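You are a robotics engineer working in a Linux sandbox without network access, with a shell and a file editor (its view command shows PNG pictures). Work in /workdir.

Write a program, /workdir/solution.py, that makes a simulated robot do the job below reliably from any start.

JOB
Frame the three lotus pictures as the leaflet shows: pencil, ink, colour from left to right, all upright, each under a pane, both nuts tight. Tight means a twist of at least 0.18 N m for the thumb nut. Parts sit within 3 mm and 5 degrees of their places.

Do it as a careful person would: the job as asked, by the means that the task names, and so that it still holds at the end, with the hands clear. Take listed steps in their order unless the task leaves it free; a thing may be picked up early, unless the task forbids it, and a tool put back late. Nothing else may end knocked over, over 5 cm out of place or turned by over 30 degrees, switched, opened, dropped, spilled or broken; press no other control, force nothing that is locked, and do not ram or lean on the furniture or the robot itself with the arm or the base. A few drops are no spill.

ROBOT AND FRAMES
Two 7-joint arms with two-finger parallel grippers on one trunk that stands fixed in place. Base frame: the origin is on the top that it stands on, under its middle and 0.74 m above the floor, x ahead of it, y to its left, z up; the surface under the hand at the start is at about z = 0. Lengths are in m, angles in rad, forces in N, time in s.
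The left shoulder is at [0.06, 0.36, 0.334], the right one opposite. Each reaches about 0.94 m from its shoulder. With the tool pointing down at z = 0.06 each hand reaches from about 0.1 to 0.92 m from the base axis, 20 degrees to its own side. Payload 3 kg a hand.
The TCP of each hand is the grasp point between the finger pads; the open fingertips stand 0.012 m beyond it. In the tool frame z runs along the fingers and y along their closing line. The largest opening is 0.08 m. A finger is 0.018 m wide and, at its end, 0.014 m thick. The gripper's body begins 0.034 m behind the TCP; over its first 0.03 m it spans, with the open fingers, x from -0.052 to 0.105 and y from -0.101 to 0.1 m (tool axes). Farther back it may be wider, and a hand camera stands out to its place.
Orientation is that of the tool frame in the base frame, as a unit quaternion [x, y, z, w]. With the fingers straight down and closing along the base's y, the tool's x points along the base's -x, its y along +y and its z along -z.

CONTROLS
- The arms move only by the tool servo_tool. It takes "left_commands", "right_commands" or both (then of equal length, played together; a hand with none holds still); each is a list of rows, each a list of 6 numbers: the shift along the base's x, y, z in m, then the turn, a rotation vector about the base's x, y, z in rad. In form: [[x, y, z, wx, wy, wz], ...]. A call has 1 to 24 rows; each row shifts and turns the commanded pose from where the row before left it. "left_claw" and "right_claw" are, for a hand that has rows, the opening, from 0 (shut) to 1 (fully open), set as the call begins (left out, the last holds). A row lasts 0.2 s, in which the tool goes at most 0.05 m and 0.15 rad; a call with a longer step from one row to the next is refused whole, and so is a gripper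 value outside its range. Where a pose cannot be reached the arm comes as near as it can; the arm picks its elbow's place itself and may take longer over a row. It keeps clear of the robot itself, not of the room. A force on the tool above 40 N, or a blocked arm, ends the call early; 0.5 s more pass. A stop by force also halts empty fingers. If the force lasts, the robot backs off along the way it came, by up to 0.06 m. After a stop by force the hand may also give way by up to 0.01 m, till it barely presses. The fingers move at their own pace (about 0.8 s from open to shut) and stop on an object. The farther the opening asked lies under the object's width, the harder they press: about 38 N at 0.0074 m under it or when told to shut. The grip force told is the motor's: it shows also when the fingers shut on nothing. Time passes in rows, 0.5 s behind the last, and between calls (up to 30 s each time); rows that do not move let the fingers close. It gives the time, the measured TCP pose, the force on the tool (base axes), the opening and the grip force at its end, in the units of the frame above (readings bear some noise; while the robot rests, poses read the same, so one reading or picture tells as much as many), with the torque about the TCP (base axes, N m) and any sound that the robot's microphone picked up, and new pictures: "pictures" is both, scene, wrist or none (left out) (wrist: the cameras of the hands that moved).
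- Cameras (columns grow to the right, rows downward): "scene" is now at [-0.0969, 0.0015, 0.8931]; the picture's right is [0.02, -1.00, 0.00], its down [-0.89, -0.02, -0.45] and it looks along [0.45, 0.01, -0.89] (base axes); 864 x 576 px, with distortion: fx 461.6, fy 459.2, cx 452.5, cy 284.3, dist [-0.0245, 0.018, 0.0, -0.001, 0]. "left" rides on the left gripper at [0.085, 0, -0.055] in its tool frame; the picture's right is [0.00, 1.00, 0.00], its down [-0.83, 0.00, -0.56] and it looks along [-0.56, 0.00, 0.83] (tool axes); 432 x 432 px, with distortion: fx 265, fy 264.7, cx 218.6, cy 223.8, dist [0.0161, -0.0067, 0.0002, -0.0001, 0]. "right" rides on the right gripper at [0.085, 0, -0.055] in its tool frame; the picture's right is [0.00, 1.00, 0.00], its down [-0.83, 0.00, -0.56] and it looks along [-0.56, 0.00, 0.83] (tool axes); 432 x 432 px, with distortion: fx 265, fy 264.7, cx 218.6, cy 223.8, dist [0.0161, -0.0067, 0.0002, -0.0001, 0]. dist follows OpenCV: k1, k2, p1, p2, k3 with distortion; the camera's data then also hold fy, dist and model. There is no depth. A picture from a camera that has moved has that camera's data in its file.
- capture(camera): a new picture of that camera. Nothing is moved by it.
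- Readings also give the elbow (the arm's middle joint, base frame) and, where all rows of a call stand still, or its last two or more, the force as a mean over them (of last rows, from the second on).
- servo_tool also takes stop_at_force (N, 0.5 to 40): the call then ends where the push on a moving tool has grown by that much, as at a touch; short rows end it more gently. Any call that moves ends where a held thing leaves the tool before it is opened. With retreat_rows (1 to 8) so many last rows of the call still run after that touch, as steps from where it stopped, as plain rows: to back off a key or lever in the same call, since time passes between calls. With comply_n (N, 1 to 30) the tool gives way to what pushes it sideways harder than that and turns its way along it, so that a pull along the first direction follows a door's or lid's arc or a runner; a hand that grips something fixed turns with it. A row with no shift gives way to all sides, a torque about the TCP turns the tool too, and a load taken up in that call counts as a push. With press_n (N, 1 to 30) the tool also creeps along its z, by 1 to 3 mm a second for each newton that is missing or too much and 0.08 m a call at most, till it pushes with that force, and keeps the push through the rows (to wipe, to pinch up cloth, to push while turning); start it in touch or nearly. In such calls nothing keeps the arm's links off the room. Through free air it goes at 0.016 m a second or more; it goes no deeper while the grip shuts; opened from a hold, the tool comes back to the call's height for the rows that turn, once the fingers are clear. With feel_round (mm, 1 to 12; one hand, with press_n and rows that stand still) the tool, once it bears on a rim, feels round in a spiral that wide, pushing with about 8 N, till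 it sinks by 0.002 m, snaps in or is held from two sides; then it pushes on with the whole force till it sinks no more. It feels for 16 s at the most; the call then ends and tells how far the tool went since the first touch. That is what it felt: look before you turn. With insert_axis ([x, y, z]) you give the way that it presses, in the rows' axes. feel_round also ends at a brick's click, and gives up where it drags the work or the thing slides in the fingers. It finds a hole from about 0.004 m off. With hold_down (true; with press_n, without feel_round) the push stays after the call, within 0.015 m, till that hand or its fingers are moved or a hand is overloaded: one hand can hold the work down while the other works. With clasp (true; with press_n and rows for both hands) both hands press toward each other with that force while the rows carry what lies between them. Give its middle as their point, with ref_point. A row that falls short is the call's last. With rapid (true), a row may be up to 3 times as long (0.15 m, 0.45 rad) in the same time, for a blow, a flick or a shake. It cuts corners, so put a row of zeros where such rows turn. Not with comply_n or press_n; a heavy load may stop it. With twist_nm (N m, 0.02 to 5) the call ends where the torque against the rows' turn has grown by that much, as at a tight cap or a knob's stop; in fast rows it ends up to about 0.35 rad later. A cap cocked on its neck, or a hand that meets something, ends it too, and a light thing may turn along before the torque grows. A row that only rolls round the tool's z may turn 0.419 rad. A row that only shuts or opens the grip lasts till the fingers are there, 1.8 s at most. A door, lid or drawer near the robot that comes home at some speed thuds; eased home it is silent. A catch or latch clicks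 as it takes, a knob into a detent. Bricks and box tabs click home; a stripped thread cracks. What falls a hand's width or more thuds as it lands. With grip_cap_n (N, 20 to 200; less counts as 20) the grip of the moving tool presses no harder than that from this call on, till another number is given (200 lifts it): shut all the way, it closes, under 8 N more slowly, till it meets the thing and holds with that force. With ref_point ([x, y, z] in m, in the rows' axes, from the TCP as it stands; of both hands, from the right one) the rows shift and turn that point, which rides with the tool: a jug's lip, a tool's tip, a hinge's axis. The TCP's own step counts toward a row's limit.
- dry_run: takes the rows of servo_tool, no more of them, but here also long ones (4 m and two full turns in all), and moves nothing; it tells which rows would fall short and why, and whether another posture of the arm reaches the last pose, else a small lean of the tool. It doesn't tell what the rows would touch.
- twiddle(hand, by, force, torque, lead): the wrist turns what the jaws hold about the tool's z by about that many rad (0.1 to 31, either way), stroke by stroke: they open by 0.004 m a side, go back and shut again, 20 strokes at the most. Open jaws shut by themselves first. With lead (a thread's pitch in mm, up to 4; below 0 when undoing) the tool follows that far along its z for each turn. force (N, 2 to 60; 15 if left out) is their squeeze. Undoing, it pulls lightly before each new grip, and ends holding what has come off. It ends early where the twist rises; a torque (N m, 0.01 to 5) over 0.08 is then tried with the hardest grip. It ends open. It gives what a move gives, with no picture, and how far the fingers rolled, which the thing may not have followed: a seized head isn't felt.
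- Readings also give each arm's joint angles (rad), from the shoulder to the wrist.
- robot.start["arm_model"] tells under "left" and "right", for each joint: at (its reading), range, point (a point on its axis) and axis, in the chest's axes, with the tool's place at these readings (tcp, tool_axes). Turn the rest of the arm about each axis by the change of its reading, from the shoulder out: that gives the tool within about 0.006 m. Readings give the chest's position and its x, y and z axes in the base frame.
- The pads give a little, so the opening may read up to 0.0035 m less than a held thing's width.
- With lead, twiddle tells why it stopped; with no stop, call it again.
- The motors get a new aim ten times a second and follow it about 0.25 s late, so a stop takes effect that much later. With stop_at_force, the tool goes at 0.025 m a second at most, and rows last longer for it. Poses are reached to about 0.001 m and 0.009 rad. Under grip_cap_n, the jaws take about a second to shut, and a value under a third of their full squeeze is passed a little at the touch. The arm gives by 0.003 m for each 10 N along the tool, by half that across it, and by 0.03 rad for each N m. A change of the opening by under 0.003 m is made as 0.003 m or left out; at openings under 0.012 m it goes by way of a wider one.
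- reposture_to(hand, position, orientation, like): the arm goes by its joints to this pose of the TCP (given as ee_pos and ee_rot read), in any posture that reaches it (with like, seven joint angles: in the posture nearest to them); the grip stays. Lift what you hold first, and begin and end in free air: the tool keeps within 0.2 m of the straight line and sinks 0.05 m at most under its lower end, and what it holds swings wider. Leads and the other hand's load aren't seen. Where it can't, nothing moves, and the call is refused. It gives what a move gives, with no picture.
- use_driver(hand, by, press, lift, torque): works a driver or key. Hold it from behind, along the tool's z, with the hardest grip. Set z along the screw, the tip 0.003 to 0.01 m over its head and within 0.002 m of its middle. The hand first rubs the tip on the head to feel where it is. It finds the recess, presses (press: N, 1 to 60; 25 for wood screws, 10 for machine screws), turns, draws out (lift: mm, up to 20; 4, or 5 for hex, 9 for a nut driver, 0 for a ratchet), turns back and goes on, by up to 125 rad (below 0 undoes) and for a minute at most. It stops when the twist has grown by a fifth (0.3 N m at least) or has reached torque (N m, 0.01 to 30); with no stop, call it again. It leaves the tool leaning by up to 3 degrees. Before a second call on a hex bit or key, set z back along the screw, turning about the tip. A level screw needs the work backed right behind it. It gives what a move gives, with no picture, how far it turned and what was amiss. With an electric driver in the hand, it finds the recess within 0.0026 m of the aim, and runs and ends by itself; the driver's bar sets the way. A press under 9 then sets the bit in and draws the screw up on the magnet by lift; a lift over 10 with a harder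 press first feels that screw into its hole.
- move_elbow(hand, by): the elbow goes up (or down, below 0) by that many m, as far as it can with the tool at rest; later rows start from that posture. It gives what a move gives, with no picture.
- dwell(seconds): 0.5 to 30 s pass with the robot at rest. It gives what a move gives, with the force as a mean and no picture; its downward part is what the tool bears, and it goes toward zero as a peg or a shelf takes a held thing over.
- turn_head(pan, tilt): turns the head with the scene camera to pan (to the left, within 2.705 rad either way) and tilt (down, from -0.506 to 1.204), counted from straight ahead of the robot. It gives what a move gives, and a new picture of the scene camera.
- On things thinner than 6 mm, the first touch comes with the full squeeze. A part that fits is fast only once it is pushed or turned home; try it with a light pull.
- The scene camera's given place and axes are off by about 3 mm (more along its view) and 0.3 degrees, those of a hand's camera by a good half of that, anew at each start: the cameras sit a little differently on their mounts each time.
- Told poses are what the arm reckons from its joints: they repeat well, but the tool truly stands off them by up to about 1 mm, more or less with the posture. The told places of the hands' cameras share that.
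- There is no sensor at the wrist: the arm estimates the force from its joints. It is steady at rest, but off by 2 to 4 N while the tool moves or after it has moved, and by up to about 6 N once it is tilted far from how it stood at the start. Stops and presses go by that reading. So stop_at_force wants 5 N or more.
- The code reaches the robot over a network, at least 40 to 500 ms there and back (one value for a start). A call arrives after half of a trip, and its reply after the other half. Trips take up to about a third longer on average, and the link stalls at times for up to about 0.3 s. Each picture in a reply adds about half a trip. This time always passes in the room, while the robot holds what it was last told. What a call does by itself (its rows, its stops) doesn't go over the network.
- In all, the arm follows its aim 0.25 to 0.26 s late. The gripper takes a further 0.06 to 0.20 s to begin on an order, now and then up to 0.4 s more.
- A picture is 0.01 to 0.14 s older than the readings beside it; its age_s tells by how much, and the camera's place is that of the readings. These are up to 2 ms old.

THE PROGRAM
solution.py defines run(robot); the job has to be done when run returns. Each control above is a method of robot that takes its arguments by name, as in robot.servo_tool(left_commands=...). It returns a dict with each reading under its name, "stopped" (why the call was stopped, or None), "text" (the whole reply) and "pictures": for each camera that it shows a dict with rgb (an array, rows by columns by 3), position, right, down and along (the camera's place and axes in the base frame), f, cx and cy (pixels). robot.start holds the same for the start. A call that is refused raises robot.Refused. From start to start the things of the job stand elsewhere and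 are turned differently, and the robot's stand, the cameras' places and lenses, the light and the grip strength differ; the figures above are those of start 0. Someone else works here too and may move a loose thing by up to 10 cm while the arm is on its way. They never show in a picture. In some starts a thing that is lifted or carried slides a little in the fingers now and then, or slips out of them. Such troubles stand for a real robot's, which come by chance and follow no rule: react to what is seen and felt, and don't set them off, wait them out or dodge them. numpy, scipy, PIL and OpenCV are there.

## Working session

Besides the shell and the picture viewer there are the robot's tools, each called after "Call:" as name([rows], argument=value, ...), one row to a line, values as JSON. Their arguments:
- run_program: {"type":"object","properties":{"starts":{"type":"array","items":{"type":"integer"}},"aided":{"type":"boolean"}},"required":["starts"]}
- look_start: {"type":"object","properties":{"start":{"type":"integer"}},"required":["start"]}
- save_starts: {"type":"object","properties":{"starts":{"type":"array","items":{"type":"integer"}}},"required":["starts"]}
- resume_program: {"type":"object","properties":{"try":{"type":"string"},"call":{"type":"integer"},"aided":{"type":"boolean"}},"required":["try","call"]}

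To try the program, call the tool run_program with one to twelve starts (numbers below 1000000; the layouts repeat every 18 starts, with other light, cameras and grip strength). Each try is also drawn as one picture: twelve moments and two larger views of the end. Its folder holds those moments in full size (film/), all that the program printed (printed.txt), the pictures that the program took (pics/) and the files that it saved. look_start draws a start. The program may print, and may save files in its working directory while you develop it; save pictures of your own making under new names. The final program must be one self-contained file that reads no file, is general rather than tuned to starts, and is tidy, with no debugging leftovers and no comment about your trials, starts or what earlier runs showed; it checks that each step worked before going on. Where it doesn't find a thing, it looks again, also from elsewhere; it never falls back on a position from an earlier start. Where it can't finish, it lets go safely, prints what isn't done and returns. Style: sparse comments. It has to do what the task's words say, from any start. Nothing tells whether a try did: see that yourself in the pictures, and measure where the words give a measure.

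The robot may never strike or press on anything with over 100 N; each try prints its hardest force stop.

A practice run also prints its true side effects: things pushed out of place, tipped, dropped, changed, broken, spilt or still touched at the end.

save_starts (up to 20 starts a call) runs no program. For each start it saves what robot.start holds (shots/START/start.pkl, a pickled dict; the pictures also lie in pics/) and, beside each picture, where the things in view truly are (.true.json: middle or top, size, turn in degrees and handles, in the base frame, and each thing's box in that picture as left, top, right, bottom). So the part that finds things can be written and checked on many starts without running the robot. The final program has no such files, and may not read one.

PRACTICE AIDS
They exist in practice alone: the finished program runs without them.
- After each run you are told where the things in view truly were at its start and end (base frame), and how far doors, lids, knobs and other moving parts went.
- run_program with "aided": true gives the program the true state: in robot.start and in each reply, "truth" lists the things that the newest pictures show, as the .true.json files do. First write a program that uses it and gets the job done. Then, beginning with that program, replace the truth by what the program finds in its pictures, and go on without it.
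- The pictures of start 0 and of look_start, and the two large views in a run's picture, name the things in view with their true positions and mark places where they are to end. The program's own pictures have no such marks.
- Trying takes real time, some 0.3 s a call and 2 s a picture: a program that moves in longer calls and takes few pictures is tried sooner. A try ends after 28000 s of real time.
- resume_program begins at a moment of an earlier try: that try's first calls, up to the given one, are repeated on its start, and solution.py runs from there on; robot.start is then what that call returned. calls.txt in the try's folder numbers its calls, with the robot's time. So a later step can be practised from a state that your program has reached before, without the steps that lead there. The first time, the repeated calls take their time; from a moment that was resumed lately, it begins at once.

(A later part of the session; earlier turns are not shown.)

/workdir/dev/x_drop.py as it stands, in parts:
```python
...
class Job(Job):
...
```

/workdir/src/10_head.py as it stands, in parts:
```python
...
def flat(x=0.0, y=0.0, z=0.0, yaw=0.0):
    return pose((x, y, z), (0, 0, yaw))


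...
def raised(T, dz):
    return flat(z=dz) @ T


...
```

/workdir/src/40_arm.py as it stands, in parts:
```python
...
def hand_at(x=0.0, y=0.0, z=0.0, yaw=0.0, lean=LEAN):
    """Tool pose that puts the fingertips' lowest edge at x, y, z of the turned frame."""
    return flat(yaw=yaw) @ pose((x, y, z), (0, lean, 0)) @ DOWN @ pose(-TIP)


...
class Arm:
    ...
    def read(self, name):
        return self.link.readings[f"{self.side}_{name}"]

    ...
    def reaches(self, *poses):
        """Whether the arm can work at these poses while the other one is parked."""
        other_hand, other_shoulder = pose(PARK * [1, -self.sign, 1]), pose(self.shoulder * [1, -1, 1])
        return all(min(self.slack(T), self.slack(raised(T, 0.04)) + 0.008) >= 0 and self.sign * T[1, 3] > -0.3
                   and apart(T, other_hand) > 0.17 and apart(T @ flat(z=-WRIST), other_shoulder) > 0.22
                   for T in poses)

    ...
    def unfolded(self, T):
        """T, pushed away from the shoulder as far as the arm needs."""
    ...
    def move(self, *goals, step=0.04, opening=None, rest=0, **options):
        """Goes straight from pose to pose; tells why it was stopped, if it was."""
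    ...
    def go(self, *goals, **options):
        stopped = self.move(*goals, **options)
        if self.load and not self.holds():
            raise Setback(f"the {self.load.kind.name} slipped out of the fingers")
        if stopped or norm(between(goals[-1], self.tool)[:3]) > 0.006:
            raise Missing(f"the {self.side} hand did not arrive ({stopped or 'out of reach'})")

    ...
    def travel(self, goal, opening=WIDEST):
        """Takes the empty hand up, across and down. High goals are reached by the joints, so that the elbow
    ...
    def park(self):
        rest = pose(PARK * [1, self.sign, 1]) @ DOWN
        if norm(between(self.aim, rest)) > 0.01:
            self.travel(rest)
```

```bash
cd /workdir && cat src/60_job*
```

```text
# ---------------------------------------------------------------- the job

STARTING, TIGHTENING = [(10, 0.28)], [(18, 0.28), (18, 0.28), (10, 0.28), (3, 0.22)]  # rad, N m
LOWEST_CARRY, FLUSH, LEVEL_ROLL = 0.026, 0.0012, 0.1
RETRY_SHIFTS = 0.0007 * np.array([(0, 0), (0, 0), (-1, 0), (1, 0), (0, -1), (0, 1)])
MOST_TRIES = 20


@dataclass
class Grip:
    hand: np.ndarray  # the tool's pose in the part's frame
    width: float
    opening: float
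    force: float


def hands_on_nut(kind, fitting):
    yaws = sorted(np.arange(-11, 13) * np.pi / 12, key=abs)
    if kind is NUT_ON_RIM:
        return [hand_at(x - TIP[0], 0, z, lean=0) for z in (-0.018, -0.015) for x in (0.002, -0.002, 0.006, -0.005)]
    if kind is NUT_ON_HEAD:
        return [hand_at(0.012, 0, z, yaw, -0.3) for z in (-0.007, -0.004) for yaw in yaws]
    return [hand_at(-TIP[0] * (1 - 1.5 * lean), 0, z, yaw, lean)
            for z in (-0.0108, -0.006, -0.0025)[:1 if fitting else 3]
            for lean in (0, 0.3, 0.6)[:1 if fitting else 3] for yaw in yaws]


def grips(kind, fitting):
    """Ways to hold a part, best first; fewer of them serve for fitting it than for moving it."""
    yaws = (0,) if fitting else (0, np.pi)
    if kind.sheet:
        return [Grip(hand_at(x, y, z - kind.thick, yaw, lean), 0.055, opening, 20)
                for yaw in yaws for x in (-0.001, 0.01, -0.012, 0.02, -0.022)[:1 if fitting else 5]
                for lean in (LEAN, 0.6, 0.7, 0.25, 0)[:3 if fitting else 5] for z in (-0.0001, 0.0007)
                for y, opening in ((0, 0.068), (0, 0.062), (0.002, 0.0615), (-0.002, 0.0615))]
    if kind is FRONT:
        return [Grip(hand_at(0.012, y, -0.008, yaw, lean), 0.033, 0.046, 200)
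                for yaw in yaws for lean in (0.3, 0) for y in (0.04, -0.04)]
    if kind.nut:
        return [Grip(hand, 0.025, 0.036, 30) for hand in hands_on_nut(kind, fitting)]
    return [Grip(hand_at(0.034, y, -0.006, yaw, 0), 0.0234, 0.036, 200) for yaw in yaws for y in (0.04, -0.04)]


def unrolled(part):
    """The pose to grip a part at. A sheet with one side up is taken with a level hand, at its lower side."""
    roll = np.arcsin(part.T[2, 1]) * part.kind.sheet
    return raised(part.T, -abs(part.kind.half[1] * np.sin(roll))) @ pose(w=(-roll, 0, 0))


class Job:
    def __init__(self, robot):
        self.link = Link(robot)
        self.arms = [Arm(self.link, "left"), Arm(self.link, "right")]
        self.bench = Bench(self.link, self.arms)
        self.room_made, self.misses = False, 0
        self.studs_to_do = [STUD_Y, -STUD_Y, STUD_Y]
        DEV.job = self  # DEV

    def arms_for(self, part):
        """The arms, the handier one first."""
        return sorted(self.bench.arms_for(part.T), key=lambda arm: apart(arm.aim, part.T) > 0.05)

    def plan(self, part, target, fitting=False):
        """An arm and a grip that take the part to its target, and what is in the fingers' way."""
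        options, others = [], self.bench.others(part)
        choice = sorted(grips(part.kind, fitting),
                        key=lambda grip: part.kind.nut and tilt_of(part.T @ grip.hand @ DOWN) // 0.35)
        if self.misses > 1:
            np.random.default_rng(self.misses).shuffle(choice)
        places = [unrolled(part), target]
        for margin, arm, grip in product((0.003 if part.kind.sheet else 0.006, 0.001), self.arms_for(part), choice):
            if arm.reaches(*[T @ grip.hand for T in places]):
                hand = np.vstack([hand_points(grip.opening), hand_points(grip.width)])
                points = np.vstack([apply(T @ grip.hand, hand) for T in places[:1 if fitting else 2]])
                depths = [other.depth(points, margin).max() for other in others]
                if max(depths) < 0:
                    return arm, grip, None
                options.append((max(depths), arm, grip, others[np.argmax(depths)]))
        DEV.log("  tight", part.kind.name, *[(round(o[0], 4), o[3].kind.name) for o in sorted(options, key=lambda o: o[0])[:1]])  # DEV
        return min(options, key=lambda option: option[0], default=[None] * 4)[1:]

    def reach_for(self, arm, part, grip, beyond=0.0):
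        """Lowers the open fingers round a part."""
        over = raised(unrolled(part) @ grip.hand, 0.04)
        if part.kind in (NUT_ON_HEAD, NUT_ON_RIM) or part.kind is PANE and self.bench.back.covers(part.T, 0.05):
            arm.travel(over)
        else:
            self.bench.sight(arm, part, over, 0.006)
        top = apply(part.T, footprint(part.kind) * [1, 1, 0])[:, 2].max()
        part.T = unrolled(part)
        goal = raised(part.T @ grip.hand, -beyond)
        arm.go(at_least(goal, top + 0.022), opening=grip.opening, grip_cap_n=grip.force, step=0.005, rest=1)
        if not arm.bear_down(goal) and arm.tool[2, 3] - goal[2, 3] > 0.0005:
            arm.touch(moved(arm.aim, between(arm.tool, goal)))
        DEV.log("  at grip", between(goal, arm.tool)[:3] * 1e3, six(grip.hand @ DOWN)[[0, 1, 2, 4, 5]] * 1e3, grip.opening, beyond)  # DEV
        if arm.tool[2, 3] - goal[2, 3] > beyond + (0.01 if part.kind.sheet else 0.004):
            raise Missing(f"something is in the way of the {part.kind.name}")

    def pick(self, arm, part, grip):
        """Lifts a part. Every other try at a sheet goes down to whatever it lies on."""
        self.misses += 1
        self.reach_for(arm, part, grip, 0.012 * (part.kind.sheet and self.misses % 2 == 0))
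        width = arm.set_opening(grip.width - 0.01, grip.force)
        DEV.log("  shut %.0f" % (width * 1e4), arm.read("grip_force"))  # DEV
        if not -0.0075 < width - grip.width < 0.003:
            raise Missing(f"the grip missed the {part.kind.name}")
        arm.load, arm.grip, arm.hold = part, grip, inv(arm.tool) @ part.T
        DEV.lifted(arm)  # DEV
        arm.go(raised(arm.aim, 0.01), step=0.005)
        self.misses = 0

    def carry(self, arm, goal):
        """Takes the load to the goal, just above whatever it passes."""
        load, path = arm.load, arm.way(arm.aim, goal @ inv(arm.hold), 0.018)
        points = np.vstack([apply(arm.hold, footprint(load.kind)), hand_points(arm.grip.width)])
        lifts = [max(self.bench.depth(load, there, 0.01).max() + 0.008, LOWEST_CARRY - there[:, 2].min(), 0)
                 for there in (apply(T, points) for T in path)]
        heights = maximum_filter1d([T[2, 3] + lift for T, lift in zip(path, lifts)], 3)
        arm.go(*[raised(T, z - T[2, 3]) for T, z in zip(path, heights)], step=0.025, rest=1)

    def check_hold(self, arm):
        """Measures how the load sits in the fingers, and blanks it out of the view that is returned."""
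        view, kind = arm.look(), arm.load.kind
        spread = [0.005, 0.005, 0.002, 1e-4, 1e-4, 1e-4] if kind is NUT else [0.005, 0.002, 0.002, 0.02, 0.1, 0.02]
        fit = view.best_fit(kind, view.tool @ arm.hold, spread, (4, 2, 2), (20, 12, 7, 4, 2, 2))
        DEV.log("  hold", six(inv(view.tool @ arm.hold) @ fit.T) * 1e3, "%.2f" % fit.support, len(fit.marks[0]))  # DEV
        if fit.support < 0.6:
            raise Setback(f"the {kind.name} is not seen in the hand")
        arm.hold = inv(view.tool) @ fit.T
        x, _, z = apply(inv(arm.hold), TIP + grid([0], [-0.035, 0.035], [0])).T
        if kind.sheet and (z.min() < -0.0055 or abs(x).max() > 0.008):
            raise Setback(f"the {kind.name} sits badly in the hand")
        view.hide(apply(fit.T, [*footprint(kind, 0.003), *footprint(kind, 0.003) * [1, 1, 0]]))
        return view

    def release(self, arm):
        arm.load.T, arm.load = arm.tool @ arm.hold, None
        arm.set_opening(arm.grip.width + 0.005, arm.grip.force)
        arm.go(raised(arm.aim, 0.012), step=0.004)

    def set_down(self, arm, spot):
        self.carry(arm, raised(spot, 0.015))
        arm.touch(raised(spot @ inv(arm.hold), -0.01))
        self.release(arm)

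    def put_aside(self, part, away_from=None):
        DEV.log("ASIDE", part.kind.name)  # DEV
        self.inspect(part)
        for spot in islice(self.bench.rests_for(part, away_from), 6):
            arm, grip, _ = self.plan(part, spot)
            if arm:
                self.pick(self.bench.engage(arm), part, grip)
                return self.set_down(arm, spot)
        self.misses += 1
        raise Missing(f"the {part.kind.name} cannot be moved")

    def insert(self, arm, seat, depth):
        """Lowers the load by depth into its seat on the frame, and lets go of it there."""
        frame, kind = self.bench.frame, arm.load.kind
        aside = {NUT: flat(0.035, -0.03 * np.sign(seat[1, 3])), FRONT: flat(0.118)}.get(kind, flat(LANE + 0.005))
        ends = [(0, s * STUD_Y, 0) if kind is FRONT else (*(s * np.array(kind.half)), 0) for s in (1, -1)]
        y = apply(inv(frame.T), arm.load.T[:3, 3])[1]
        if kind.sheet and abs(y) > 0.1:
            self.carry(arm, level(frame.T) @ flat(LANE, np.clip(y, -0.2, 0.2)))
        for shift in RETRY_SHIFTS:
            self.carry(arm, level(frame.T) @ seat @ aside)
            fit = self.check_hold(arm).refit(frame.kind, level(frame.T, self.bench.frame_top))
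            if fit.support < LEAST_SUPPORT:
                raise Missing("the frame is not where it was")
            DEV.log("  frame again", between(frame.T @ seat, fit.T @ seat) * 1e3, "%.2f" % fit.support, len(fit.marks[0]))  # DEV
            frame.T = fit.T
            goal = level(frame.T, self.bench.frame_top) @ seat @ flat(*shift) @ inv(arm.hold)
            self.carry(arm, raised(goal @ arm.hold, depth + 0.0075))
            arm.line_up(raised(goal, depth + 0.0015), apply(arm.hold, ends), 0.0003)
            arm.bear_down(raised(arm.aim, -depth - 0.0055))
            DEV.log("  seated", kind.name, between(goal, arm.tool) * 1e3)  # DEV
            if kind is NUT and arm.tool[2, 3] - goal[2, 3] > 0.003:
                arm.move(rest=4, press_n=6, feel_round=3)
            if arm.tool[2, 3] - goal[2, 3] < 0.0018:
                return self.release(arm)
            arm.go(raised(arm.aim, depth + 0.005), step=0.006)
        raise Setback(f"the {kind.name} does not go in")

    def inspect(self, part):
        self.bench.inspect(self.arms_for(part)[0], part)

    def sits_in(self, part, seat, beside=0.006, below=0.012, above=0.012):
        """Whether the part lies in its seat on the frame, within these bounds."""
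        corners = grid([-1, 1], [-1, 1], [0]) * [*part.kind.half, 0] * (part.kind is not NUT)
        off = apply(part.T, corners) - apply(self.bench.frame.T @ seat, corners)
        DEV.log("  off", part.kind.name, abs(off[:, :2]).max() * 1e3, off[:, 2] * 1e3) if abs(off).max() < 0.02 else 0  # DEV
        return abs(off[:, :2]).max() < beside and -below < off[:, 2].mean() and off[:, 2].max() < above

    def is_seated(self, part, seat, **bounds):
        self.inspect(part)
        return self.sits_in(part, seat, **bounds)

    def bring(self, part, seat, depth):
        """Takes a part to its seat, or first does what that needs."""
        bench = self.bench
        movable = [other for other in bench.loose + [bench.front] * (not bench.closed) if other is not part]
        for other in movable:
            if other.depth(apply(part.T, footprint(part.kind, -0.002) * [1, 1, 0])).max() > 0.002 and self.misses < 2:
                return self.put_aside(other, away_from=part)
        roll = abs(part.T[2, 1]) * part.kind.sheet
        if roll > 0.27:
            return self.draw(part, 0.045)
        arm, grip, blocker = self.plan(part, bench.frame.T @ seat, fitting=True)
        DEV.log("BRING", part.kind.name, part.name, arm and arm.side)  # DEV
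        tipped = roll > LEVEL_ROLL and not bench.back.covers(part.T)
        hemmed_in = blocker and self.plan(part, unrolled(part))[2] not in (None, bench.board)
        if tipped and hemmed_in or part.kind.sheet and self.misses > 3:
            return self.draw(part, 0.025)
        if hemmed_in and blocker in movable and self.misses < 2:
            return self.put_aside(blocker, away_from=part)
        hides_back = part is bench.front and bench.back.covers(part.T, 0.05)
        if blocker or not arm or hides_back or self.misses > 1 or part.kind is NUT and tilt_of(part.T) > 0.2:
            return self.put_aside(part, away_from=part if part.kind is NUT else None)
        bench.engage(arm)
        if part.kind is PANE and not bench.back.covers(part.T, 0.05):
            bench.watch_back(arm, part)
        self.pick(arm, part, grip)
        self.insert(arm, seat, depth)

    def make_room(self):
        """Lays the back and the front square on their own fields of the board."""
        bench = self.bench
        for arm in reversed(self.arms):
            if not arm.calibrated:
                bench.engage(arm)
        for part in (bench.back, bench.front):
            rest = next(bench.rests_for(part), part.T)
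            if apart(rest, part.T) > 0.02 or abs(yaw_of(inv(rest) @ part.T)) > 0.1:
                self.put_aside(part)
                return self.inspect(part)
        self.room_made = True

    def hand_for(self, part, *poses):
        return self.bench.engage(max(self.arms_for(part), key=lambda arm: arm.reaches(*poses)))

    def feel_ends(self, sheet, seat):
        """Feels how far a sheet stands proud of its seat, at the end that is worse."""
        ends = [level(self.bench.back.T, BACK.top) @ seat @ hand_at(x) for x in (0.03, -0.025)]
        arm, heights = self.hand_for(sheet, *ends), []
        arm.travel(raised(ends[0], 0.02), opening=0.02)
        for end in ends:
            arm.go(raised(end, 0.011), step=0.02)
            arm.bear_down(raised(end, -0.005))
            heights.append(arm.tool[2, 3] - end[2, 3])
            arm.go(raised(end, 0.014))
        DEV.log("  proud", np.array(heights) * 1e3)  # DEV
        return max(heights) if max(heights) > FLUSH else min(heights)

    def coax(self, sheet, seat):
        """Pushes in the ends and sides of a sheet that rests on the pocket's walls, so that it drops."""
        top = level(self.bench.back.T @ seat, BACK.top + 0.001)
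        strokes = [(top @ hand_at(s * start - TIP[0], lean=0), top @ hand_at(s * end - TIP[0], lean=0), wide, narrow)
                   for start, end, wide, narrow in ((0.058, 0.047, 0.025, 0.025), (0.028, 0.028, 0.07, 0.052))
                   for s in (1, -1)]
        arm = self.hand_for(sheet, *[stroke[0] for stroke in strokes])
        DEV.log("COAX", arm.side)  # DEV
        arm.travel(raised(strokes[0][0], 0.03))
        for start, end, wide, narrow in strokes:
            arm.go(raised(start, 0.03), raised(start, 0.008), opening=wide, step=0.015)
            arm.touch(start)
            arm.touch(end)
            arm.set_opening(narrow)
            arm.set_opening(wide)
            arm.go(raised(start, 0.002), raised(start, 0.03))

    def draw(self, sheet, distance):
        """Draws a sheet sideways under the fingertips: a leaning one onto its support, a level one outward."""
        leaning, side = abs(sheet.T[2, 1]) > LEVEL_ROLL, sheet.T[:3, 1]
        side = side * np.sign(side[2] if leaning else side @ between(self.bench.back.T, sheet.T)[:3])
        spot = pose(sheet.T[:3, 3] + leaning * SHEET_HALF[1] * side) @ hand_at(-TIP[0], lean=0)
        arm, self.misses = self.hand_for(sheet, spot), 0
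        DEV.log("LEVER", arm.side, six(spot)[:3] * 1e3)  # DEV
        arm.travel(raised(spot, 0.025), opening=0)
        arm.go(raised(spot, 0.012), step=0.004)
        if not arm.bear_down(raised(spot, BOARD_TOP + TIP[2] - spot[2, 3] - 0.0005)):
            raise Missing(f"the {sheet.kind.name} is not felt where it was seen")
        arm.move(flat(*(distance * side[:2] / norm(side[:2]))) @ arm.aim, step=0.002, press_n=6)
        arm.go(raised(arm.tool, 0.02), step=0.005)
        self.bench.survey()

    def lay(self, sheet, name, laid, seat, depth):
        """Brings a sheet to its pocket, or, once it is there, makes sure that it lies flat in it."""
        bench = self.bench
        if self.sits_in(sheet, seat):
            proud = self.feel_ends(sheet, seat)
            if proud > FLUSH:
                self.coax(sheet, seat)
                self.inspect(bench.back)
                proud = self.feel_ends(sheet, seat)
            if -0.002 < proud <= FLUSH:
                DEV.log("LAID", name, sheet.kind.name)  # DEV
                laid.append(name)
                bench.loose.remove(sheet)
                bench.back.kind, bench.watch = back_holding(bench.pictures, bench.panes), None
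                return
            self.inspect(sheet)
        self.bring(sheet, seat, depth)

    def lay_picture(self, name):
        picture = self.bench.find(PICTURE, 1, flat(LANE), name)
        self.inspect(picture)
        self.lay(picture, name, self.bench.pictures, flat(0, POCKET_Y[name], -PANE.thick), POCKET_DEPTH)

    def lay_pane(self):
        bench = self.bench
        pane = bench.find(PANE, len(POCKET_Y) - len(bench.panes), flat(LANE))
        seats = {name: flat(y=y) for name, y in POCKET_Y.items() if name not in bench.panes}
        if not any(self.sits_in(pane, seat) for seat in seats.values()):
            self.inspect(pane)
        name = min(seats, key=lambda name: min(apart(pane.T, bench.back.T @ seats[name]), 0.04))
        self.lay(pane, name, bench.panes, seats[name], PANE.thick)

    def close(self):
        front, seat = self.bench.front, flat(z=FRONT.thick)
        self.bench.closed = self.is_seated(front, seat, beside=0.015, below=0.002, above=0.002)
        if not self.bench.closed:
            self.bring(front, seat, STUD_LENGTH)

    def turn_over(self, nut):
        """Gives a tumbled nut a quarter turn and sets it on the frame's edge, where the leaning hand has room."""
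        if nut.kind is NUT_ON_RIM:
            self.bench.settle(nut)
            nut.T = level(nut.T)
        arm, grip, _ = self.plan(nut, nut.T)
        if not arm:
            raise Missing("the nut is out of reach")
        self.pick(self.bench.engage(arm), nut, grip)
        edge = level(self.bench.front.T) @ flat(0.04, 0.04 * arm.sign)
        self.set_down(arm, edge @ hand_at(z=0.002, lean=1.12) @ arm.hold)
        nut.T = raised(edge, NUT.thick)

    def screw(self, nut, spells):
        """Runs a nut down its stud; tells whether the twist rose to a tight one."""
        nut.T = level(nut.T)
        arm, grip, _ = self.plan(nut, nut.T, fitting=True)
        if not arm:
            raise Missing("the stud is out of reach")
        self.reach_for(self.bench.engage(arm), nut, replace(grip, force=200))
        lowest = self.bench.frame_top + NUT.thick
        for by, torque in spells:
            stopped = self.link("twiddle", hand=arm.side, by=by, torque=torque, lead=THREAD_PITCH_MM)["stopped"]
            arm.aim = arm.tool
            if stopped:
                break
            nut.T = at_least(raised(nut.T, -by / (2 * np.pi) * THREAD_PITCH_MM / 1000), lowest)
            arm.go(pose(between(arm.aim, nut.T @ grip.hand)[:3]) @ arm.aim, step=0.001)
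        arm.go(raised(arm.aim, 0.03), step=0.01)
        return "twist" in (stopped or "")

    def fasten(self):
        """Starts a nut on the next stud, and tightens it if the other stud has one, too."""
        bench, y = self.bench, self.studs_to_do[0]
        tight, started = flat(0, y, NUT.thick), flat(0, y, NUT.thick + THREAD_LENGTH)
        if y in bench.nuts:
            bench.nuts.remove(y)
            bench.loose.append(Part(NUT, bench.front.T @ started))
        nut = bench.find(NUT, 2 - len(bench.nuts), tight)
        self.inspect(nut)
        if nut.kind is not NUT:
            DEV.log("TURN", "rim" if nut.kind is NUT_ON_RIM else "head")  # DEV
            return self.turn_over(nut)
        if not self.sits_in(nut, started, above=0.003):
            return self.bring(nut, started, STUD_LENGTH - FRONT.thick - THREAD_LENGTH)
        twisted = self.screw(nut, TIGHTENING if bench.nuts else STARTING)
        self.inspect(bench.front)
        if apply(bench.front.T, footprint(FRONT))[:, 2].max() > BACK.top + 0.002:
            raise Setback("the front does not lie flat")
        if bench.nuts and not (twisted and self.is_seated(nut, tight, above=0.0045)):
            raise Setback("the nut is not tight yet")
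        DEV.log("TIGHT" if bench.nuts else "STARTED", y)  # DEV
        bench.loose.remove(nut)
        bench.nuts.append(self.studs_to_do.pop(0))

    def steps_left(self):
        bench = self.bench
        return ([("frame back", self.make_room)] * (not self.room_made)
                + [(f"{name} picture", partial(self.lay_picture, name))
                   for name in POCKET_Y if name not in bench.pictures]
                + [(f"pane on the {name} picture", self.lay_pane) for name in POCKET_Y if name not in bench.panes]
                + [("frame front", self.close)] * (not bench.closed)
                + [(f"{'left' if y > 0 else 'right'} thumb nut", self.fasten) for y in self.studs_to_do])

    def let_go(self, arm):
        """Sets down what the hand still holds, notes where a lost load fell, and lifts the hand clear."""
        if arm.holds():
            with suppress(Setback, StopIteration):
                self.set_down(arm, next(T for T in self.bench.rests_for(arm.load) if arm.reaches(T @ inv(arm.hold))))
        if arm.holds():
            arm.touch(raised(arm.aim, -0.07))
        if arm.load:
            arm.load.T = pose(-arm.overrun) @ arm.tool @ arm.hold
            self.bench.settle(arm.load)
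            DEV.log("  fell", six(arm.load.T) * 1e3)  # DEV
            arm.load = None
        arm.set_opening(arm.read("width") + 0.005)
        arm.move(arm.unfolded(at_least(arm.aim, TRAVEL_HEIGHT)), step=0.01)

    def run(self):
        for arm in self.arms:
            arm.move(raised(arm.aim, 0.04))
        tries, surveyed = Counter(), False
        while (steps := self.steps_left()) and tries[len(steps)] < MOST_TRIES:
            tries[len(steps)] += 1
            try:
                if not surveyed:
                    self.bench.survey()
                    surveyed = True
                steps[0][1]()
            except Setback as setback:
                print(f"Setback: {setback}")
                DEV.log("SETBACK", setback)  # DEV
                surveyed = surveyed and not isinstance(setback, Missing)
                for arm in self.arms:
                    self.let_go(arm)
        for arm in self.arms:
            with suppress(Setback):
                arm.park()
        left = dict(self.steps_left())
        print("Not done: " + ", ".join(left) if left else "The pictures are framed.")


def run(robot):
    DEV.robot(robot)  # DEV
    Job(robot).run()
```

```bash
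cd /workdir && cat dev/story.sh dev/ev.sh dev/lg.sh dev/ed.py dev/x_drop.py dev/x_quiet.py build.py src/05_dev.py; ls runs | tail -20
```

```text
#!/bin/bash
for r in /workdir/runs/$1*; do echo "== $(basename $r)"; grep -h "DROPPED\|TURN\|ASIDE\|SETB\|ON STUD\|PRINT\|LEVER\|COAX\|LAID\|ELBOW" $r/log.txt | grep -v "SETBACK next" | sed 's/^\[\([0-9]*\) v\([0-9]*\)[^]]*\] SETBACK.*slipped.*/slip@\1/; s/^\[\([0-9]*\) v\([0-9]*\)[^]]*\] SETBACK the \(.\{0,60\}\).*/<\1v\2 \3>/; s/^\[[^]]*\] //; s/DROPPED.*//; s/\(LEVER\|ELBOW\).*/\1/' | tr '\n' ' ' | sed 's/  */ /g' | cut -c1-${2:-1200}; echo; done
#!/bin/bash
# ev.sh RUN regex [cols]
grep -h "${2:-SPOIL\|SETB\|limit\|ELBOW\|ASIDE\|TIGHT\|STARTED\|DROPPED\|fell\|tight\|TEXT}" /workdir/runs/$1/log.txt | sed 's/np.float64//; s/  */ /g; s/\([1-9]\.[0-9]\)[0-9]\+/\1/g' | cut -c1-${3:-150}
#!/bin/bash
# lg.sh RUN from-regex n
grep -v "hop\|reposture\|servo_tool.*changed by as\|stops so far" /workdir/runs/$1/log.txt | sed -n "/$2/,\$p" | head -${3:-40} | sed 's/  */ /g; s/\([0-9]\.[0-9]\)[0-9]\+/\1/g' | cut -c1-${4:-130}
def sub(f,a,b):
    f='/workdir/src/'+{'dev':'05_dev','head':'10_head','parts':'20_parts','view':'30_view','arm':'40_arm','bench':'50_bench','job':'60_job'}[f]+'.py'
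    s=open(f).read()
    if isinstance(a,tuple):
        assert s.count(a[0])==1,(f,a,s.count(a[0])); i=s.index(a[0]); j=s.index(a[1],i) if a[1] else len(s); s=s[:i]+b+s[j:]
    else:
        assert s.count(a)==1,(f,a,s.count(a)); s=s.replace(a,b)
    open(f,'w').write(s)
DEV.DROP = {'picture': 1}; DEV.ROWS = (5, 15); DEV.EACH = 4; DEV.MOST = 12
lifted = DEV.lifted
DEV.lifted = lambda arm: lifted(arm) if arm.load.name == 'ink' else setattr(DEV, 'left', None)
class Job(Job):
    def steps_left(self): return [s for s in super().steps_left() if s[0] in ('frame back', 'ink picture', 'colour picture', 'pencil picture')]
def run(robot):
    import contextlib, io, traceback
    DEV.robot(robot); out = io.StringIO()
    try:
        with contextlib.redirect_stdout(out): Job(robot).run()
    except Exception: print(traceback.format_exc()[-500:])
    print(out.getvalue().splitlines()[-1:])
import glob,sys
final='final' in sys.argv
fs=[f for f in sorted(glob.glob('/workdir/src/[0-9]*.py')) if not(final and 'dev' in f)]+[a for a in sys.argv[1:] if a.endswith('.py')]
s='\n\n'.join(open(f).read() for f in fs)
if final: s=''.join(l for l in s.splitlines(True) if not l.rstrip().endswith('# DEV'))
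open('/workdir/solution.py','w').write(s); compile(s,'solution.py','exec'); print(len(s.splitlines()),'lines')
import pickle, time
import numpy as np
np.set_printoptions(precision=2, suppress=True, linewidth=200)
class DEV:
    calls = 0; views = 0; truth = {}; out = None; t = 0
    @classmethod
    def log(c, *a):
        if c.out is None: c.out = open('log.txt', 'w')
        print('[%d v%d %.0fs]' % (c.calls, c.views, c.t), *a, file=c.out, flush=True)
    @classmethod
    def note(c, control, args, r):
        c.calls += 1; c.t = r.get('time_s', c.t)
        extra = [l for l in r['text'].split('\n') if not l.startswith(('left_', 'right_', 'time', 'chest', 'head', 'left joints', 'right joints'))]
        if control == 'servo_tool' and not r.get('stopped') and len(' '.join(e for e in extra if 'so far' not in e)) > 30 and 'press_n' not in args:
            h = 'left' if 'left_commands' in args else 'right'
            c.log('    TEXT', extra, r[h + '_ee_pos'], r[h + '_joint angles'])
        if r.get('stopped') or control not in ('servo_tool', 'capture') or 'press_n' in args:
            h = args.get('hand') or ('left' if 'left_commands' in args else 'right')
            c.log('   ', control, h, np.array(r[h + '_ee_pos']) * 1e3, 'F', r[h + '_ft_force'], np.round(r[h + ('_joint angles' if control == 'reposture_to' else '_ft_torque')], 2), 'w', r[h + '_width'], (r.get('stopped') or '')[:150])
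            if extra and (control != 'servo_tool' or 'press_n' in args): c.log('     ', extra)
        for h in ('left', 'right'):
            if h + '_elbow' in r and abs(r[h + '_elbow'][1]) > 0.45: c.log('ELBOW', h, r[h + '_elbow'], r[h + '_joint angles'])
    @classmethod
    def keep(c, v):
        c.views += 1
        pickle.dump(dict(lens={k: x for k, x in v.lens.items() if k != 'rgb'}, png=cv2.imencode('.png', v.lens['rgb'])[1], T=v.T, free=np.packbits(v.free), tool=getattr(v, 'tool', None)), open('v%03d.pkl' % c.views, 'wb'))
    rng = np.random.default_rng(); DROP = {}; SPOIL = {}; left = None; drops = 0; MOST = 6
    @classmethod
    def picture(c, im): cv2.imwrite('d%03d.png' % c.views, np.clip(im, 0, 255).astype(np.uint8)[::-1, ::-1])
    @classmethod
    def spoil(c, goal, kind, attempt):
        if attempt or kind.name not in c.SPOIL: return goal
        a = c.rng.uniform(0, 6.3); d = c.SPOIL[kind.name] * np.array([np.cos(a), np.sin(a)])
        c.log('  SPOIL', d * 1e3); return flat(*d) @ goal
    measure = staticmethod(lambda p: abs(p[:, 1])); OFF = 0.035
    ZONE = {}; job = None; zone = None; ROWS = (4, 34)
    @classmethod
    def lifted(c, arm):
        c.arm = arm; c.left = c.zone = None; k = arm.load.kind.name; key = (k, len(c.job.steps_left()))
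        if c.drops >= c.MOST or c.seen[key] >= c.EACH: return
        if k in c.ZONE and not c.job.bench.back.covers(arm.load.T, c.OFF): c.zone = c.rng.uniform(*c.ZONE[k]); c.seen[key] += 1
        elif c.rng.random() < c.DROP.get(k, 0): c.left = int(c.rng.integers(*c.ROWS)); c.seen[key] += 1
    import collections; seen = collections.Counter(); EACH = 1
    @classmethod
    def robot(c, robot):
        plain = robot.servo_tool
        def servo_tool(**a):
            if c.left is None and c.zone is None or not c.arm.load or c.arm.side + '_commands' not in a: return plain(**a)
            h = c.arm.side; rows = a[h + '_commands']
            if c.zone is not None:
                p = (c.arm.tool @ c.arm.hold)[:3, 3] + np.cumsum([[0] * 6] + rows, 0)[:, :3]
                y = c.measure(apply(inv(c.job.bench.frame.T), p)); i = int(np.argmax(y < c.zone))
                if i == 0: return plain(**a)
                rows = rows[:i - 1] + [(np.array(rows[i - 1]) * (y[i - 1] - c.zone) / (y[i - 1] - y[i])).tolist()]
            elif len(rows) < c.left or 'stop_at_force' in a:
                c.left -= len(rows); c.left = None if 'stop_at_force' in a else c.left
                return plain(**a)
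            else: rows = rows[:c.left]
            plain(**dict(a, **{h + '_commands': rows})); c.left = c.zone = None; c.drops += 1
            plain(**{h + '_commands': [[0] * 6], h + '_claw': (c.arm.grip.width + 0.012) / 0.08})
            r = plain(**{h + '_commands': [[0] * 6]}); c.calls += 3
            c.log('DROPPED', c.arm.load.kind.name, apply(inv(c.job.bench.back.T), r[h + '_ee_pos']) * 1e3)
            r = plain(**{h + '_commands': a[h + '_commands'][len(rows):len(rows) + 2] or [[0] * 6]})
            return dict(r, stopped='dev drop')
        robot.servo_tool = servo_tool
043_start52
043_start53
043_start54
043_start55
043_start56
043_start57
044_start49
045_start49
046_start49
047_start49
047_start50
047_start54
048_start49
048_start50
048_start54
049_start37
049_start46
049_start49
049_start50
049_start52
```

```bash
cd /workdir && cat dev/lib.py; ls runs/049_start52 | head -20; ls dev
```

```text
import glob, json, pickle, time
exec('\n\n'.join(open(f).read() for f in sorted(glob.glob('/workdir/src/[0-9]*.py'))))
np.set_printoptions(precision=2, suppress=True, linewidth=200)
NAMES = {'frame back': BACK, 'frame front': FRONT, 'pencil picture': PICTURE, 'ink picture': PICTURE, 'colour picture': PICTURE, 'acrylic pane': PANE, 'thumb nut': NUT, 'framing board': BOARD}
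def draw(v,k,f,r=45,sc=5,edges=None,img=None):
    c=v.project(f.T[:3,3]).round().astype(int)
    im=cv2.copyMakeBorder((v.rgb if img is None else img).clip(0,255).astype(np.uint8),*[r+300]*4,0)[c[1]+300:c[1]+300+2*r,c[0]+300:c[0]+300+2*r]
    im=cv2.resize(im,None,fx=sc,fy=sc,interpolation=cv2.INTER_CUBIC)
    for P,col in ((v.project(apply(f.T,(k.edges if edges is None else edges)[:,:3])),(255,0,0)),(f.marks[1],(0,255,255))):
        for p in P: cv2.circle(im,tuple(((p-c+r+.5)*sc-.5).round().astype(int)),1,col,-1)
    return im[::-1,::-1,::-1]
def load(run,i):
    d=pickle.load(open(glob.glob(f'/workdir/runs/{run}')[0]+f'/v{i:03d}.pkl','rb'))
    v=View(dict(d['lens'],rgb=cv2.imdecode(d['png'],1))); v.T=d['T']; v.tool=d['tool']
    v.free=np.unpackbits(d['free']).reshape(v.free.shape); return v
def full(v,*fits,sc=2,img=None):
    im=cv2.resize((v.rgb if img is None else img).clip(0,255).astype(np.uint8),None,fx=sc,fy=sc,interpolation=cv2.INTER_CUBIC)
    for k,f in fits:
        for P,col in ((v.project(apply(f.T,k.edges[:,:3])),(255,0,0)),(f.marks[1],(0,255,255))):
            for p in P: cv2.circle(im,tuple(((p+.5)*sc-.5).round().astype(int)),1,col,-1)
    return im[::-1,::-1,::-1]
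def sheet(ims,cols,name='a'):
    ims=list(ims)+[0*ims[0]]*(-len(ims)%cols)
    cv2.imwrite(f'/workdir/pics/{name}.png',np.vstack([np.hstack(ims[i:i+cols]) for i in range(0,len(ims),cols)]))
DEV.log=lambda *a:print(*a)
def crop(run,i,p,r=54,size=432):
    v=load(run,i); c=v.project(p).round().astype(int)
    im=cv2.copyMakeBorder(v.rgb.astype(np.uint8),*[300]*4,0)[c[1]+300-r:c[1]+300+r,c[0]+300-r:c[0]+300+r]
    return cv2.resize(im,(size,size),interpolation=cv2.INTER_CUBIC)[::-1,::-1,::-1]
calls.txt
film
film.png
log.txt
pics
printed.txt
solution.py
v001.pkl
v002.pkl
v003.pkl
v004.pkl
v005.pkl
v006.pkl
v007.pkl
v008.pkl
v009.pkl
v010.pkl
v011.pkl
v012.pkl
v013.pkl
ba.py
base.py
e1.py
ed.py
ev.sh
geo.py
kin.py
lg.sh
lib.py
mont.py
moves.py
nuts.sh
phantom.py
show.py
solution_dev_033.py
story.sh
t.py
t1.py
t2.py
t3.py
t4.py
t5.py
t_fit.py
t_nut.py
t_scene.py
vis0.py
whips.py
x_drop.py
x_edge.py
x_elbow.py
x_flip.py
x_head.py
x_nut.py
x_quiet.py
x_spoil.py
x_zone.py
```

```bash
cd /workdir && dev/story.sh 049_start52 2000; grep -n "ASIDE\|ELBOW\|forearm\|BRING\|sight" runs/049_start52/log.txt | sed 's/  */ /g; s/\([0-9]\.[0-9]\)[0-9]\+/\1/g' | cut -c1-190 | tail -60
```

```text
== 049_start52
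LAID pencil picture slip@95 slip@113 LEVER slip@153 ASIDE picture ELBOW ELBOW <186v32 picture is not where it was> slip@214 <231v39 picture sits badly in the hand> LAID ink picture ELBOW <287v44 left hand did not arrive (stopped in row 1 (left hand): the > ELBOW ELBOW ELBOW ELBOW ELBOW ELBOW <305v47 left hand did not arrive (stopped in row 1 (left hand): the > ELBOW ELBOW ELBOW ELBOW ELBOW ASIDE picture LAID colour picture 

57:[85 v18 144s] BRING picture ink left
58:[87 v19 146s] sight left picture [237.5 356.7 19.0 0.0 -0.0 -6.4] moved [ 0.2 0.0 -0.0 0.0 -0.0 -0.2] 1.0
66:[103 v20 170s] sight left picture [246.0 342.8 19.0 0. -0.0 -7.4] moved [ 0.1 0.3 0.0 0. -0.0 2.2] 1.0
67:[103 v20 170s] BRING picture ink left
68:[105 v21 172s] sight left picture [245.9 343.2 19.2 0. -0.1 -8.0] moved [-0.0 0.4 0.1 -0. -0.1 -0.6] 1.0
76:[121 v22 196s] sight left picture [ 282.9 292.0 19.9 -286.6 -7.0 -9.0] moved [ 0.1 0.9 1.0 45.5 -8.6 2.7] 0.9
94:[139 v24 241s] sight left back [234.5 37.1 27.0 -0.0 -0.0 -7.7] moved [ 2.5 -0.8 0.0 -0.0 -0.0 -7.7] 0.9
96:[143 v25 246s] sight left picture [284.3 246.3 21.4 -5.1 228.8 -82.1 ] moved [ 0.4 -0.3 2.4 15.8 228.4 100.4] 1.0
98:[143 v25 246s] BRING picture ink left
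99:[145 v26 250s] sight left picture [284.3 246.4 21.6 -5.3 230.0 -82.0] moved [ 0.0 0.0 0.2 -0.1 1.2 0.0] 1.0
107:[161 v27 275s] sight left picture [301.2 242.7 22.0 2.3 61.8 -66.2] moved [ 13.5 -3.3 3.2 -34.6 -122.9 -53.3] 1.0
109:[161 v27 275s] ASIDE picture
111:[165 v28 281s] sight left picture [ 238.0 234.5 33.3 83.1 583.2 3084.6 ] moved [ -6.5 3.8 -15.2 -397.3 189.6 -1.7] 0.8
114:[167 v29 284s] sight left picture [ 235.7 233.5 19.2 44.1 114.6 3120.3] moved [ -2.2 -0.9 -14.1 299.7 -28.6 -20.6] 0.8
118:[174 v29 309s] ELBOW left [0.2, 0.4, 0.5] [-0.7, 0.4, 0.5, 2.6, -2.8, 0.3, -0.5]
119:[175 v29 310s] ELBOW left [0.2, 0.4, 0.5] [-0.7, 0.4, 0.5, 2.6, -2.8, 0.3, -0.5]
122:[180 v30 320s] sight left picture [ 265.8 230.8 33.6 -127.7 283.3 -102.5] moved [ -35.8 -11.9 11.8 -128.9 216.1 -31.0] 0.6
125:[184 v31 325s] BRING picture ink left
140:[198 v34 346s] sight left back [234.7 37.4 27.0 0.0 -0.0 -7.9] moved [ 2.7 -0.5 0.0 0.0 -0.0 -7.9] 0.9
142:[202 v35 351s] sight left picture [ 345.6 247.7 19.3 -74.3 139.4 -1001.3] moved [ -0.3 2.2 0.3 2.1 151.4 4.0] 1.0
143:[202 v35 351s] BRING picture ink left
144:[204 v36 355s] sight left picture [ 345.3 247.5 19.2 -77.0 143.8 -999.1] moved [-0.2 -0.2 -0.0 -0.0 4.9 2.1 ] 1.0
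153:[222 v37 384s] sight left picture [ 334.3 244.1 19.0 43.5 -139.7 -631.2 ] moved [ -0.5 0.4 0.9 43.6 15.8 -246.7] 1.0
154:[222 v37 384s] BRING picture ink left
155:[224 v38 387s] sight left picture [ 334.4 244.1 18.9 41.9 -133.0 -631.8] moved [ 0.0 -0.0 -0.0 0.6 6.8 -0.5] 1.0
162:[243 v40 426s] sight left picture [370.0 249.4 19.0 -0.0 -0. -20.7] moved [ 0.5 -0.4 -1.0 -4.3 0.9 2.3] 1.0
163:[243 v40 426s] BRING picture ink left
164:[245 v41 428s] sight left picture [370.1 249.3 19.0 -0.0 -0.0 -22.4 ] moved [ 0.1 -0.0 0.0 -0.0 -0.0 -1.6] 1.0
177:[272 v43 473s] sight left picture [235.1 37.2 23.9 -0. 0.0 -9.8] moved [ 0.5 -0.4 -0.4 -2.4 4.7 -0.0] 1.0
184:[285 v44 498s] sight left picture [ 416.9 353.6 12.0 -0. -0.0 3091.9] moved [ 3.1 5.3 -6.9 0. -0. 51.3] 1.0
185:[285 v44 498s] BRING picture colour left
186:[287 v44 508s] servo_tool left [452.1 352.3 96.8] F [0.7, 0.0, -1.6] [-0.0 -0.2 -0.0] w 0.0 stopped in row 1 (left hand): the arm was blocked (forearm on something outside); the commande
187:[287 v44 508s] ELBOW left [0.1, 0.5, 0.6] [-1.5, 0.4, 1.3, 2.7, -2.4, 0.6, -0.9]
188:[287 v44 508s] SETBACK the left hand did not arrive (stopped in row 1 (left hand): the arm was blocked (forearm on something outside); the commanded pose is now the measured one)
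189:[288 v44 509s] ELBOW left [0.1, 0.5, 0.6] [-1.5, 0.4, 1.3, 2.7, -2.4, 0.6, -0.9]
190:[289 v44 510s] ELBOW left [0.1, 0.5, 0.6] [-1.5, 0.4, 1.3, 2.7, -2.4, 0.6, -0.9]
191:[290 v44 511s] ELBOW left [0.1, 0.5, 0.6] [-1.5, 0.4, 1.3, 2.7, -2.4, 0.6, -0.9]
192:[291 v44 512s] ELBOW left [0.1, 0.5, 0.6] [-1.5, 0.4, 1.3, 2.7, -2.4, 0.6, -0.9]
193:[292 v44 513s] ELBOW left [0.1, 0.5, 0.6] [-1.5, 0.4, 1.4, 2.7, -2.3, 0.5, -0.9]
207:[299 v46 527s] sight left back [234.6 37.1 27.0 0.1 -0.0 -7.7] moved [ 2.6 -0.8 0.0 0.1 -0.0 -7.7] 1.0
210:[303 v47 533s] sight left picture [ 416.7 353.3 12.0 -0.0 -0. 3092.3] moved [ 3.8 4.2 -6.9 0. -0.0 42.4] 1.0
211:[303 v47 533s] BRING picture colour left
212:[305 v47 543s] servo_tool left [458.9 352.2 96.7] F [0.3, 0.2, -1.1] [-0.0 -0.0 -0.0] w 0.0 stopped in row 1 (left hand): the arm was blocked (forearm on something outside); the commande
213:[305 v47 543s] ELBOW left [0.1, 0.5, 0.6] [-1.5, 0.4, 1.3, 2.7, -2.4, 0.6, -0.9]
214:[305 v47 543s] SETBACK the left hand did not arrive (stopped in row 1 (left hand): the arm was blocked (forearm on something outside); the commanded pose is now the measured one)
215:[306 v47 544s] ELBOW left [0.1, 0.5, 0.6] [-1.5, 0.4, 1.3, 2.7, -2.4, 0.6, -0.9]
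216:[307 v47 545s] ELBOW left [0.1, 0.5, 0.6] [-1.5, 0.4, 1.3, 2.7, -2.4, 0.6, -0.9]
217:[308 v47 546s] ELBOW left [0.1, 0.5, 0.6] [-1.5, 0.4, 1.3, 2.7, -2.4, 0.6, -0.9]
218:[309 v47 548s] ELBOW left [0.1, 0.5, 0.6] [-1.5, 0.4, 1.3, 2.7, -2.4, 0.6, -0.9]
219:[310 v47 548s] ELBOW left [0.1, 0.5, 0.6] [-1.5, 0.4, 1.4, 2.7, -2.3, 0.5, -0.9]
233:[317 v49 562s] sight left back [234.5 37.0 27.1 -0.0 -0.0 -7.9] moved [ 2.5 -0.9 0.1 -0.0 -0.0 -7.9] 0.9
236:[321 v50 567s] sight left picture [ 416.8 353.5 12.0 -0.0 0. 3092.2] moved [ 3.0 5.2 -6.9 -0. -0.0 51.6] 1.0
237:[321 v50 567s] BRING picture colour left
238:[321 v50 567s] ASIDE picture
239:[323 v51 569s] sight left picture [ 416.8 353.6 12.0 -0.0 0.0 3092.3] moved [ 0.0 0.1 -0. -0.0 0. 0.1 ] 1.0
240:[326 v52 577s] sight left picture [ 416.7 353.5 12.0 0.0 -0.0 3091.2] moved [-0.1 -0.1 -0.0 0.0 0.0 -1.0] 1.0
246:[339 v53 607s] sight left picture [370.4 251.1 19.0 -0.0 -0.0 -24.5] moved [-0.4 0.3 0.2 0.0 5.9 -0.2] 1.0
247:[339 v53 607s] BRING picture colour left
248:[341 v54 610s] sight left picture [370.5 251.2 19.1 -0.0 -0.1 -24.8] moved [ 0.0 0.0 0.0 -0. -0.1 -0.2] 1.0
260:[364 v56 650s] sight left picture [234.4 -45. 23.9 0. 0.0 -7.4] moved [ 0.5 -2.2 -0.5 7.2 4.6 1.0] 1.0
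```

```bash
cd /workdir && for r in runs/043* runs/041*; do echo -n "$(basename $r): "; grep -h "found \(pencil\|ink\|colour\)" $r/log.txt | head -3 | sed 's/^\[[^]]*\] *found//' | tr '\n' ' '; echo; done; cat dev/kin.py | head -60; grep -l ELBOW runs/04*/log.txt
```

```text
043_start18:  ink 0.96 (270 352 0)  colour 0.96 (270 246 0)  pencil 0.96 (400 248 0) 
043_start46:  pencil 0.97 (388 298 0)  colour 0.97 (260 297 0)  ink 0.78 (259 401 0) 
043_start48:  ink 0.97 (268 358 0)  pencil 0.96 (398 254 0)  colour 0.96 (268 252 0) 
043_start49:  colour 0.97 (266 154 0)  ink 0.97 (266 260 0)  pencil 0.97 (396 154 0) 
043_start50:  colour 0.98 (245 286 0)  pencil 0.97 (373 285 0)  ink 0.74 (246 390 0) 
043_start51:  colour 0.96 (266 242 0)  ink 0.96 (264 348 0)  pencil 0.95 (396 244 0) 
043_start52:  colour 0.96 (239 252 0)  pencil 0.96 (369 249 0)  ink 0.85 (242 354 0) 
043_start53:  pencil 0.98 (382 239 0)  colour 0.97 (252 240 0)  ink 0.97 (252 344 0) 
043_start54:  colour 0.97 (275 250 0)  ink 0.97 (275 356 0)  pencil 0.97 (406 250 0) 
043_start55:  pencil 0.97 (398 246 0)  ink 0.97 (268 350 0)  colour 0.96 (268 246 0) 
043_start56:  ink 0.97 (268 352 -1)  pencil 0.96 (398 246 -1)  colour 0.96 (267 248 -1) 
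043_start57:  pencil 0.96 (389 241 -3)  colour 0.96 (260 247 -3)  ink 0.96 (264 351 -3) 
041_start36:  ink 0.97 (262 344 0)  colour 0.97 (262 240 0)  pencil 0.97 (390 240 0) 
041_start37:  ink 0.97 (266 346 0)  pencil 0.97 (396 242 0)  colour 0.97 (266 242 0) 
041_start38:  pencil 0.97 (389 250 -1)  ink 0.97 (262 358 -1)  colour 0.96 (259 252 -1) 
041_start39:  pencil 0.96 (396 252 -4)  colour 0.96 (266 258 -4)  ink 0.91 (272 364 -4) 
041_start40:  pencil 0.95 (390 289 -1)  colour 0.95 (257 289 -1)  pencil 0.74 (253 -142 178) 
041_start41:  ink 0.96 (267 353 -2)  pencil 0.96 (393 244 -2)  colour 0.96 (264 249 -2) 
041_start42:  ink 0.98 (268 254 0)  pencil 0.98 (398 148 0)  colour 0.98 (268 148 0) 
041_start43:  pencil 0.96 (406 290 0)  colour 0.96 (275 292 0)  ink 0.77 (275 394 0) 
041_start44:  colour 0.96 (252 255 -3)  pencil 0.96 (382 251 -3)  ink 0.95 (255 359 -3) 
041_start45:  pencil 0.96 (369 130 3)  ink 0.96 (236 226 3)  colour 0.96 (240 122 3) 
041_start47:  pencil 0.96 (360 253 2)  colour 0.96 (230 246 2)  ink 0.75 (226 350 2) 
041_start49:  colour 0.97 (266 154 0)  ink 0.97 (266 260 0)  pencil 0.97 (396 154 0) 
import numpy as np
from scipy.spatial.transform import Rotation as Rot
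import cv2
def rot(v): return cv2.Rodrigues(np.asarray(v,float))[0]
def rotvec(R): return Rot.from_matrix(R).as_rotvec()
class Kin:
    def __init__(s, m, chest):
        s.at=np.array(m['at']); s.lo,s.hi=np.array(m['range']).T
        s.pt=np.array(m['point'])+chest; s.ax=np.array(m['axis']); s.ax/=np.linalg.norm(s.ax,axis=1)[:,None]
        s.tcp=np.array(m['tcp'])+chest; s.T=np.array(m['tool_axes']).T
    def fk(s,q):
        R=np.eye(3); t=np.zeros(3); P=[];A=[]
        for p,a,d in zip(s.pt,s.ax,q-s.at):
            P.append(R@p+t);A.append(R@a)
            S=rot(a*d); t=t+R@(p-S@p); R=R@S
        return R@s.tcp+t,R@s.T,np.array(P),np.array(A)
    def ik(s,p,R,q,n=80):
        q=np.array(q,float)
        for i in range(n):
            x,Q,P,A=s.fk(q)
            e=np.r_[p-x,0.3*rotvec(R@Q.T)]
            J=np.vstack([np.cross(A,x-P).T,0.3*A.T])
            g=np.maximum(0,0.35-(q-s.lo))-np.maximum(0,0.35-(s.hi-q)); g[2]-=0.05*q[2]; g[4]-=0.02*q[4]
            W=np.linalg.solve(J@J.T+1e-5*np.eye(6),J).T
            d=W@e+3*(g-W@(J@g))
            q=q+d*min(1,0.3/np.abs(d).max())
        return q,np.linalg.norm(e),np.minimum(q-s.lo,s.hi-q).min(),P
if __name__=='__main__':
    import pickle
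    from base import tool
    np.set_printoptions(precision=2,suppress=True)
    st=pickle.load(open('../shots/0/start.pkl','rb'))
    k=Kin(st['arm_model']['left'],np.array(st['chest position']))
    for p in [(0.222,0.353),(0.27,0.4),(0.227,0.248),(0.4,0.245),(0.23,0.16),(0.23,0),(0.23,-0.2),(0.309,0.343),(0.33,0.36),(0.25,0.22),(0.32,-0.36)]:
        for pitch in (0,0.3,0.5):
            q,e,m,P=k.ik(np.r_[p,0.022],tool(0,pitch).as_matrix(),[0,0,0,2.5,0,0.7,0])
            print(p,pitch,q,'err %.4f margin %.2f'%(e,m),P[3])
runs/049_start52/log.txt
```

```bash
cd /workdir && cat > dev/x_swing.py <<'EOF'
def run(robot):
    job = Job(robot); arm = job.arms[0]
    for a in job.arms: a.move(raised(a.aim, 0.04))
    for a in job.arms: a.park()
    for x, y in ((0.25, 0.40), (0.25, 0.32), (0.25, 0.22), (0.33, 0.38), (0.33, 0.27), (0.42, 0.35), (0.42, 0.22)):
        for lean in (0.5, 0.25):
            line = []
            try:
                arm.park()
                arm.travel(arm.unfolded(flat(x, y, 0.12) @ hand_at(lean=lean)))
                for h in np.arange(0, -3.2, -0.26):
                    T = flat(x, y, 0.08, h) @ hand_at(lean=lean)
                    arm.go(arm.unfolded(T))
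                    e = arm.read('elbow')[1]; line.append('%d%s' % (e * 100, '' if arm.reaches(raised(T, -0.06)) else '*'))
                    if e > 0.445: break
            except Setback as s: line.append(str(s)[:40])
            print(x, y, lean, ' '.join(line))
EOF
python build.py dev/x_swing.py
```

```text
1470 lines
```

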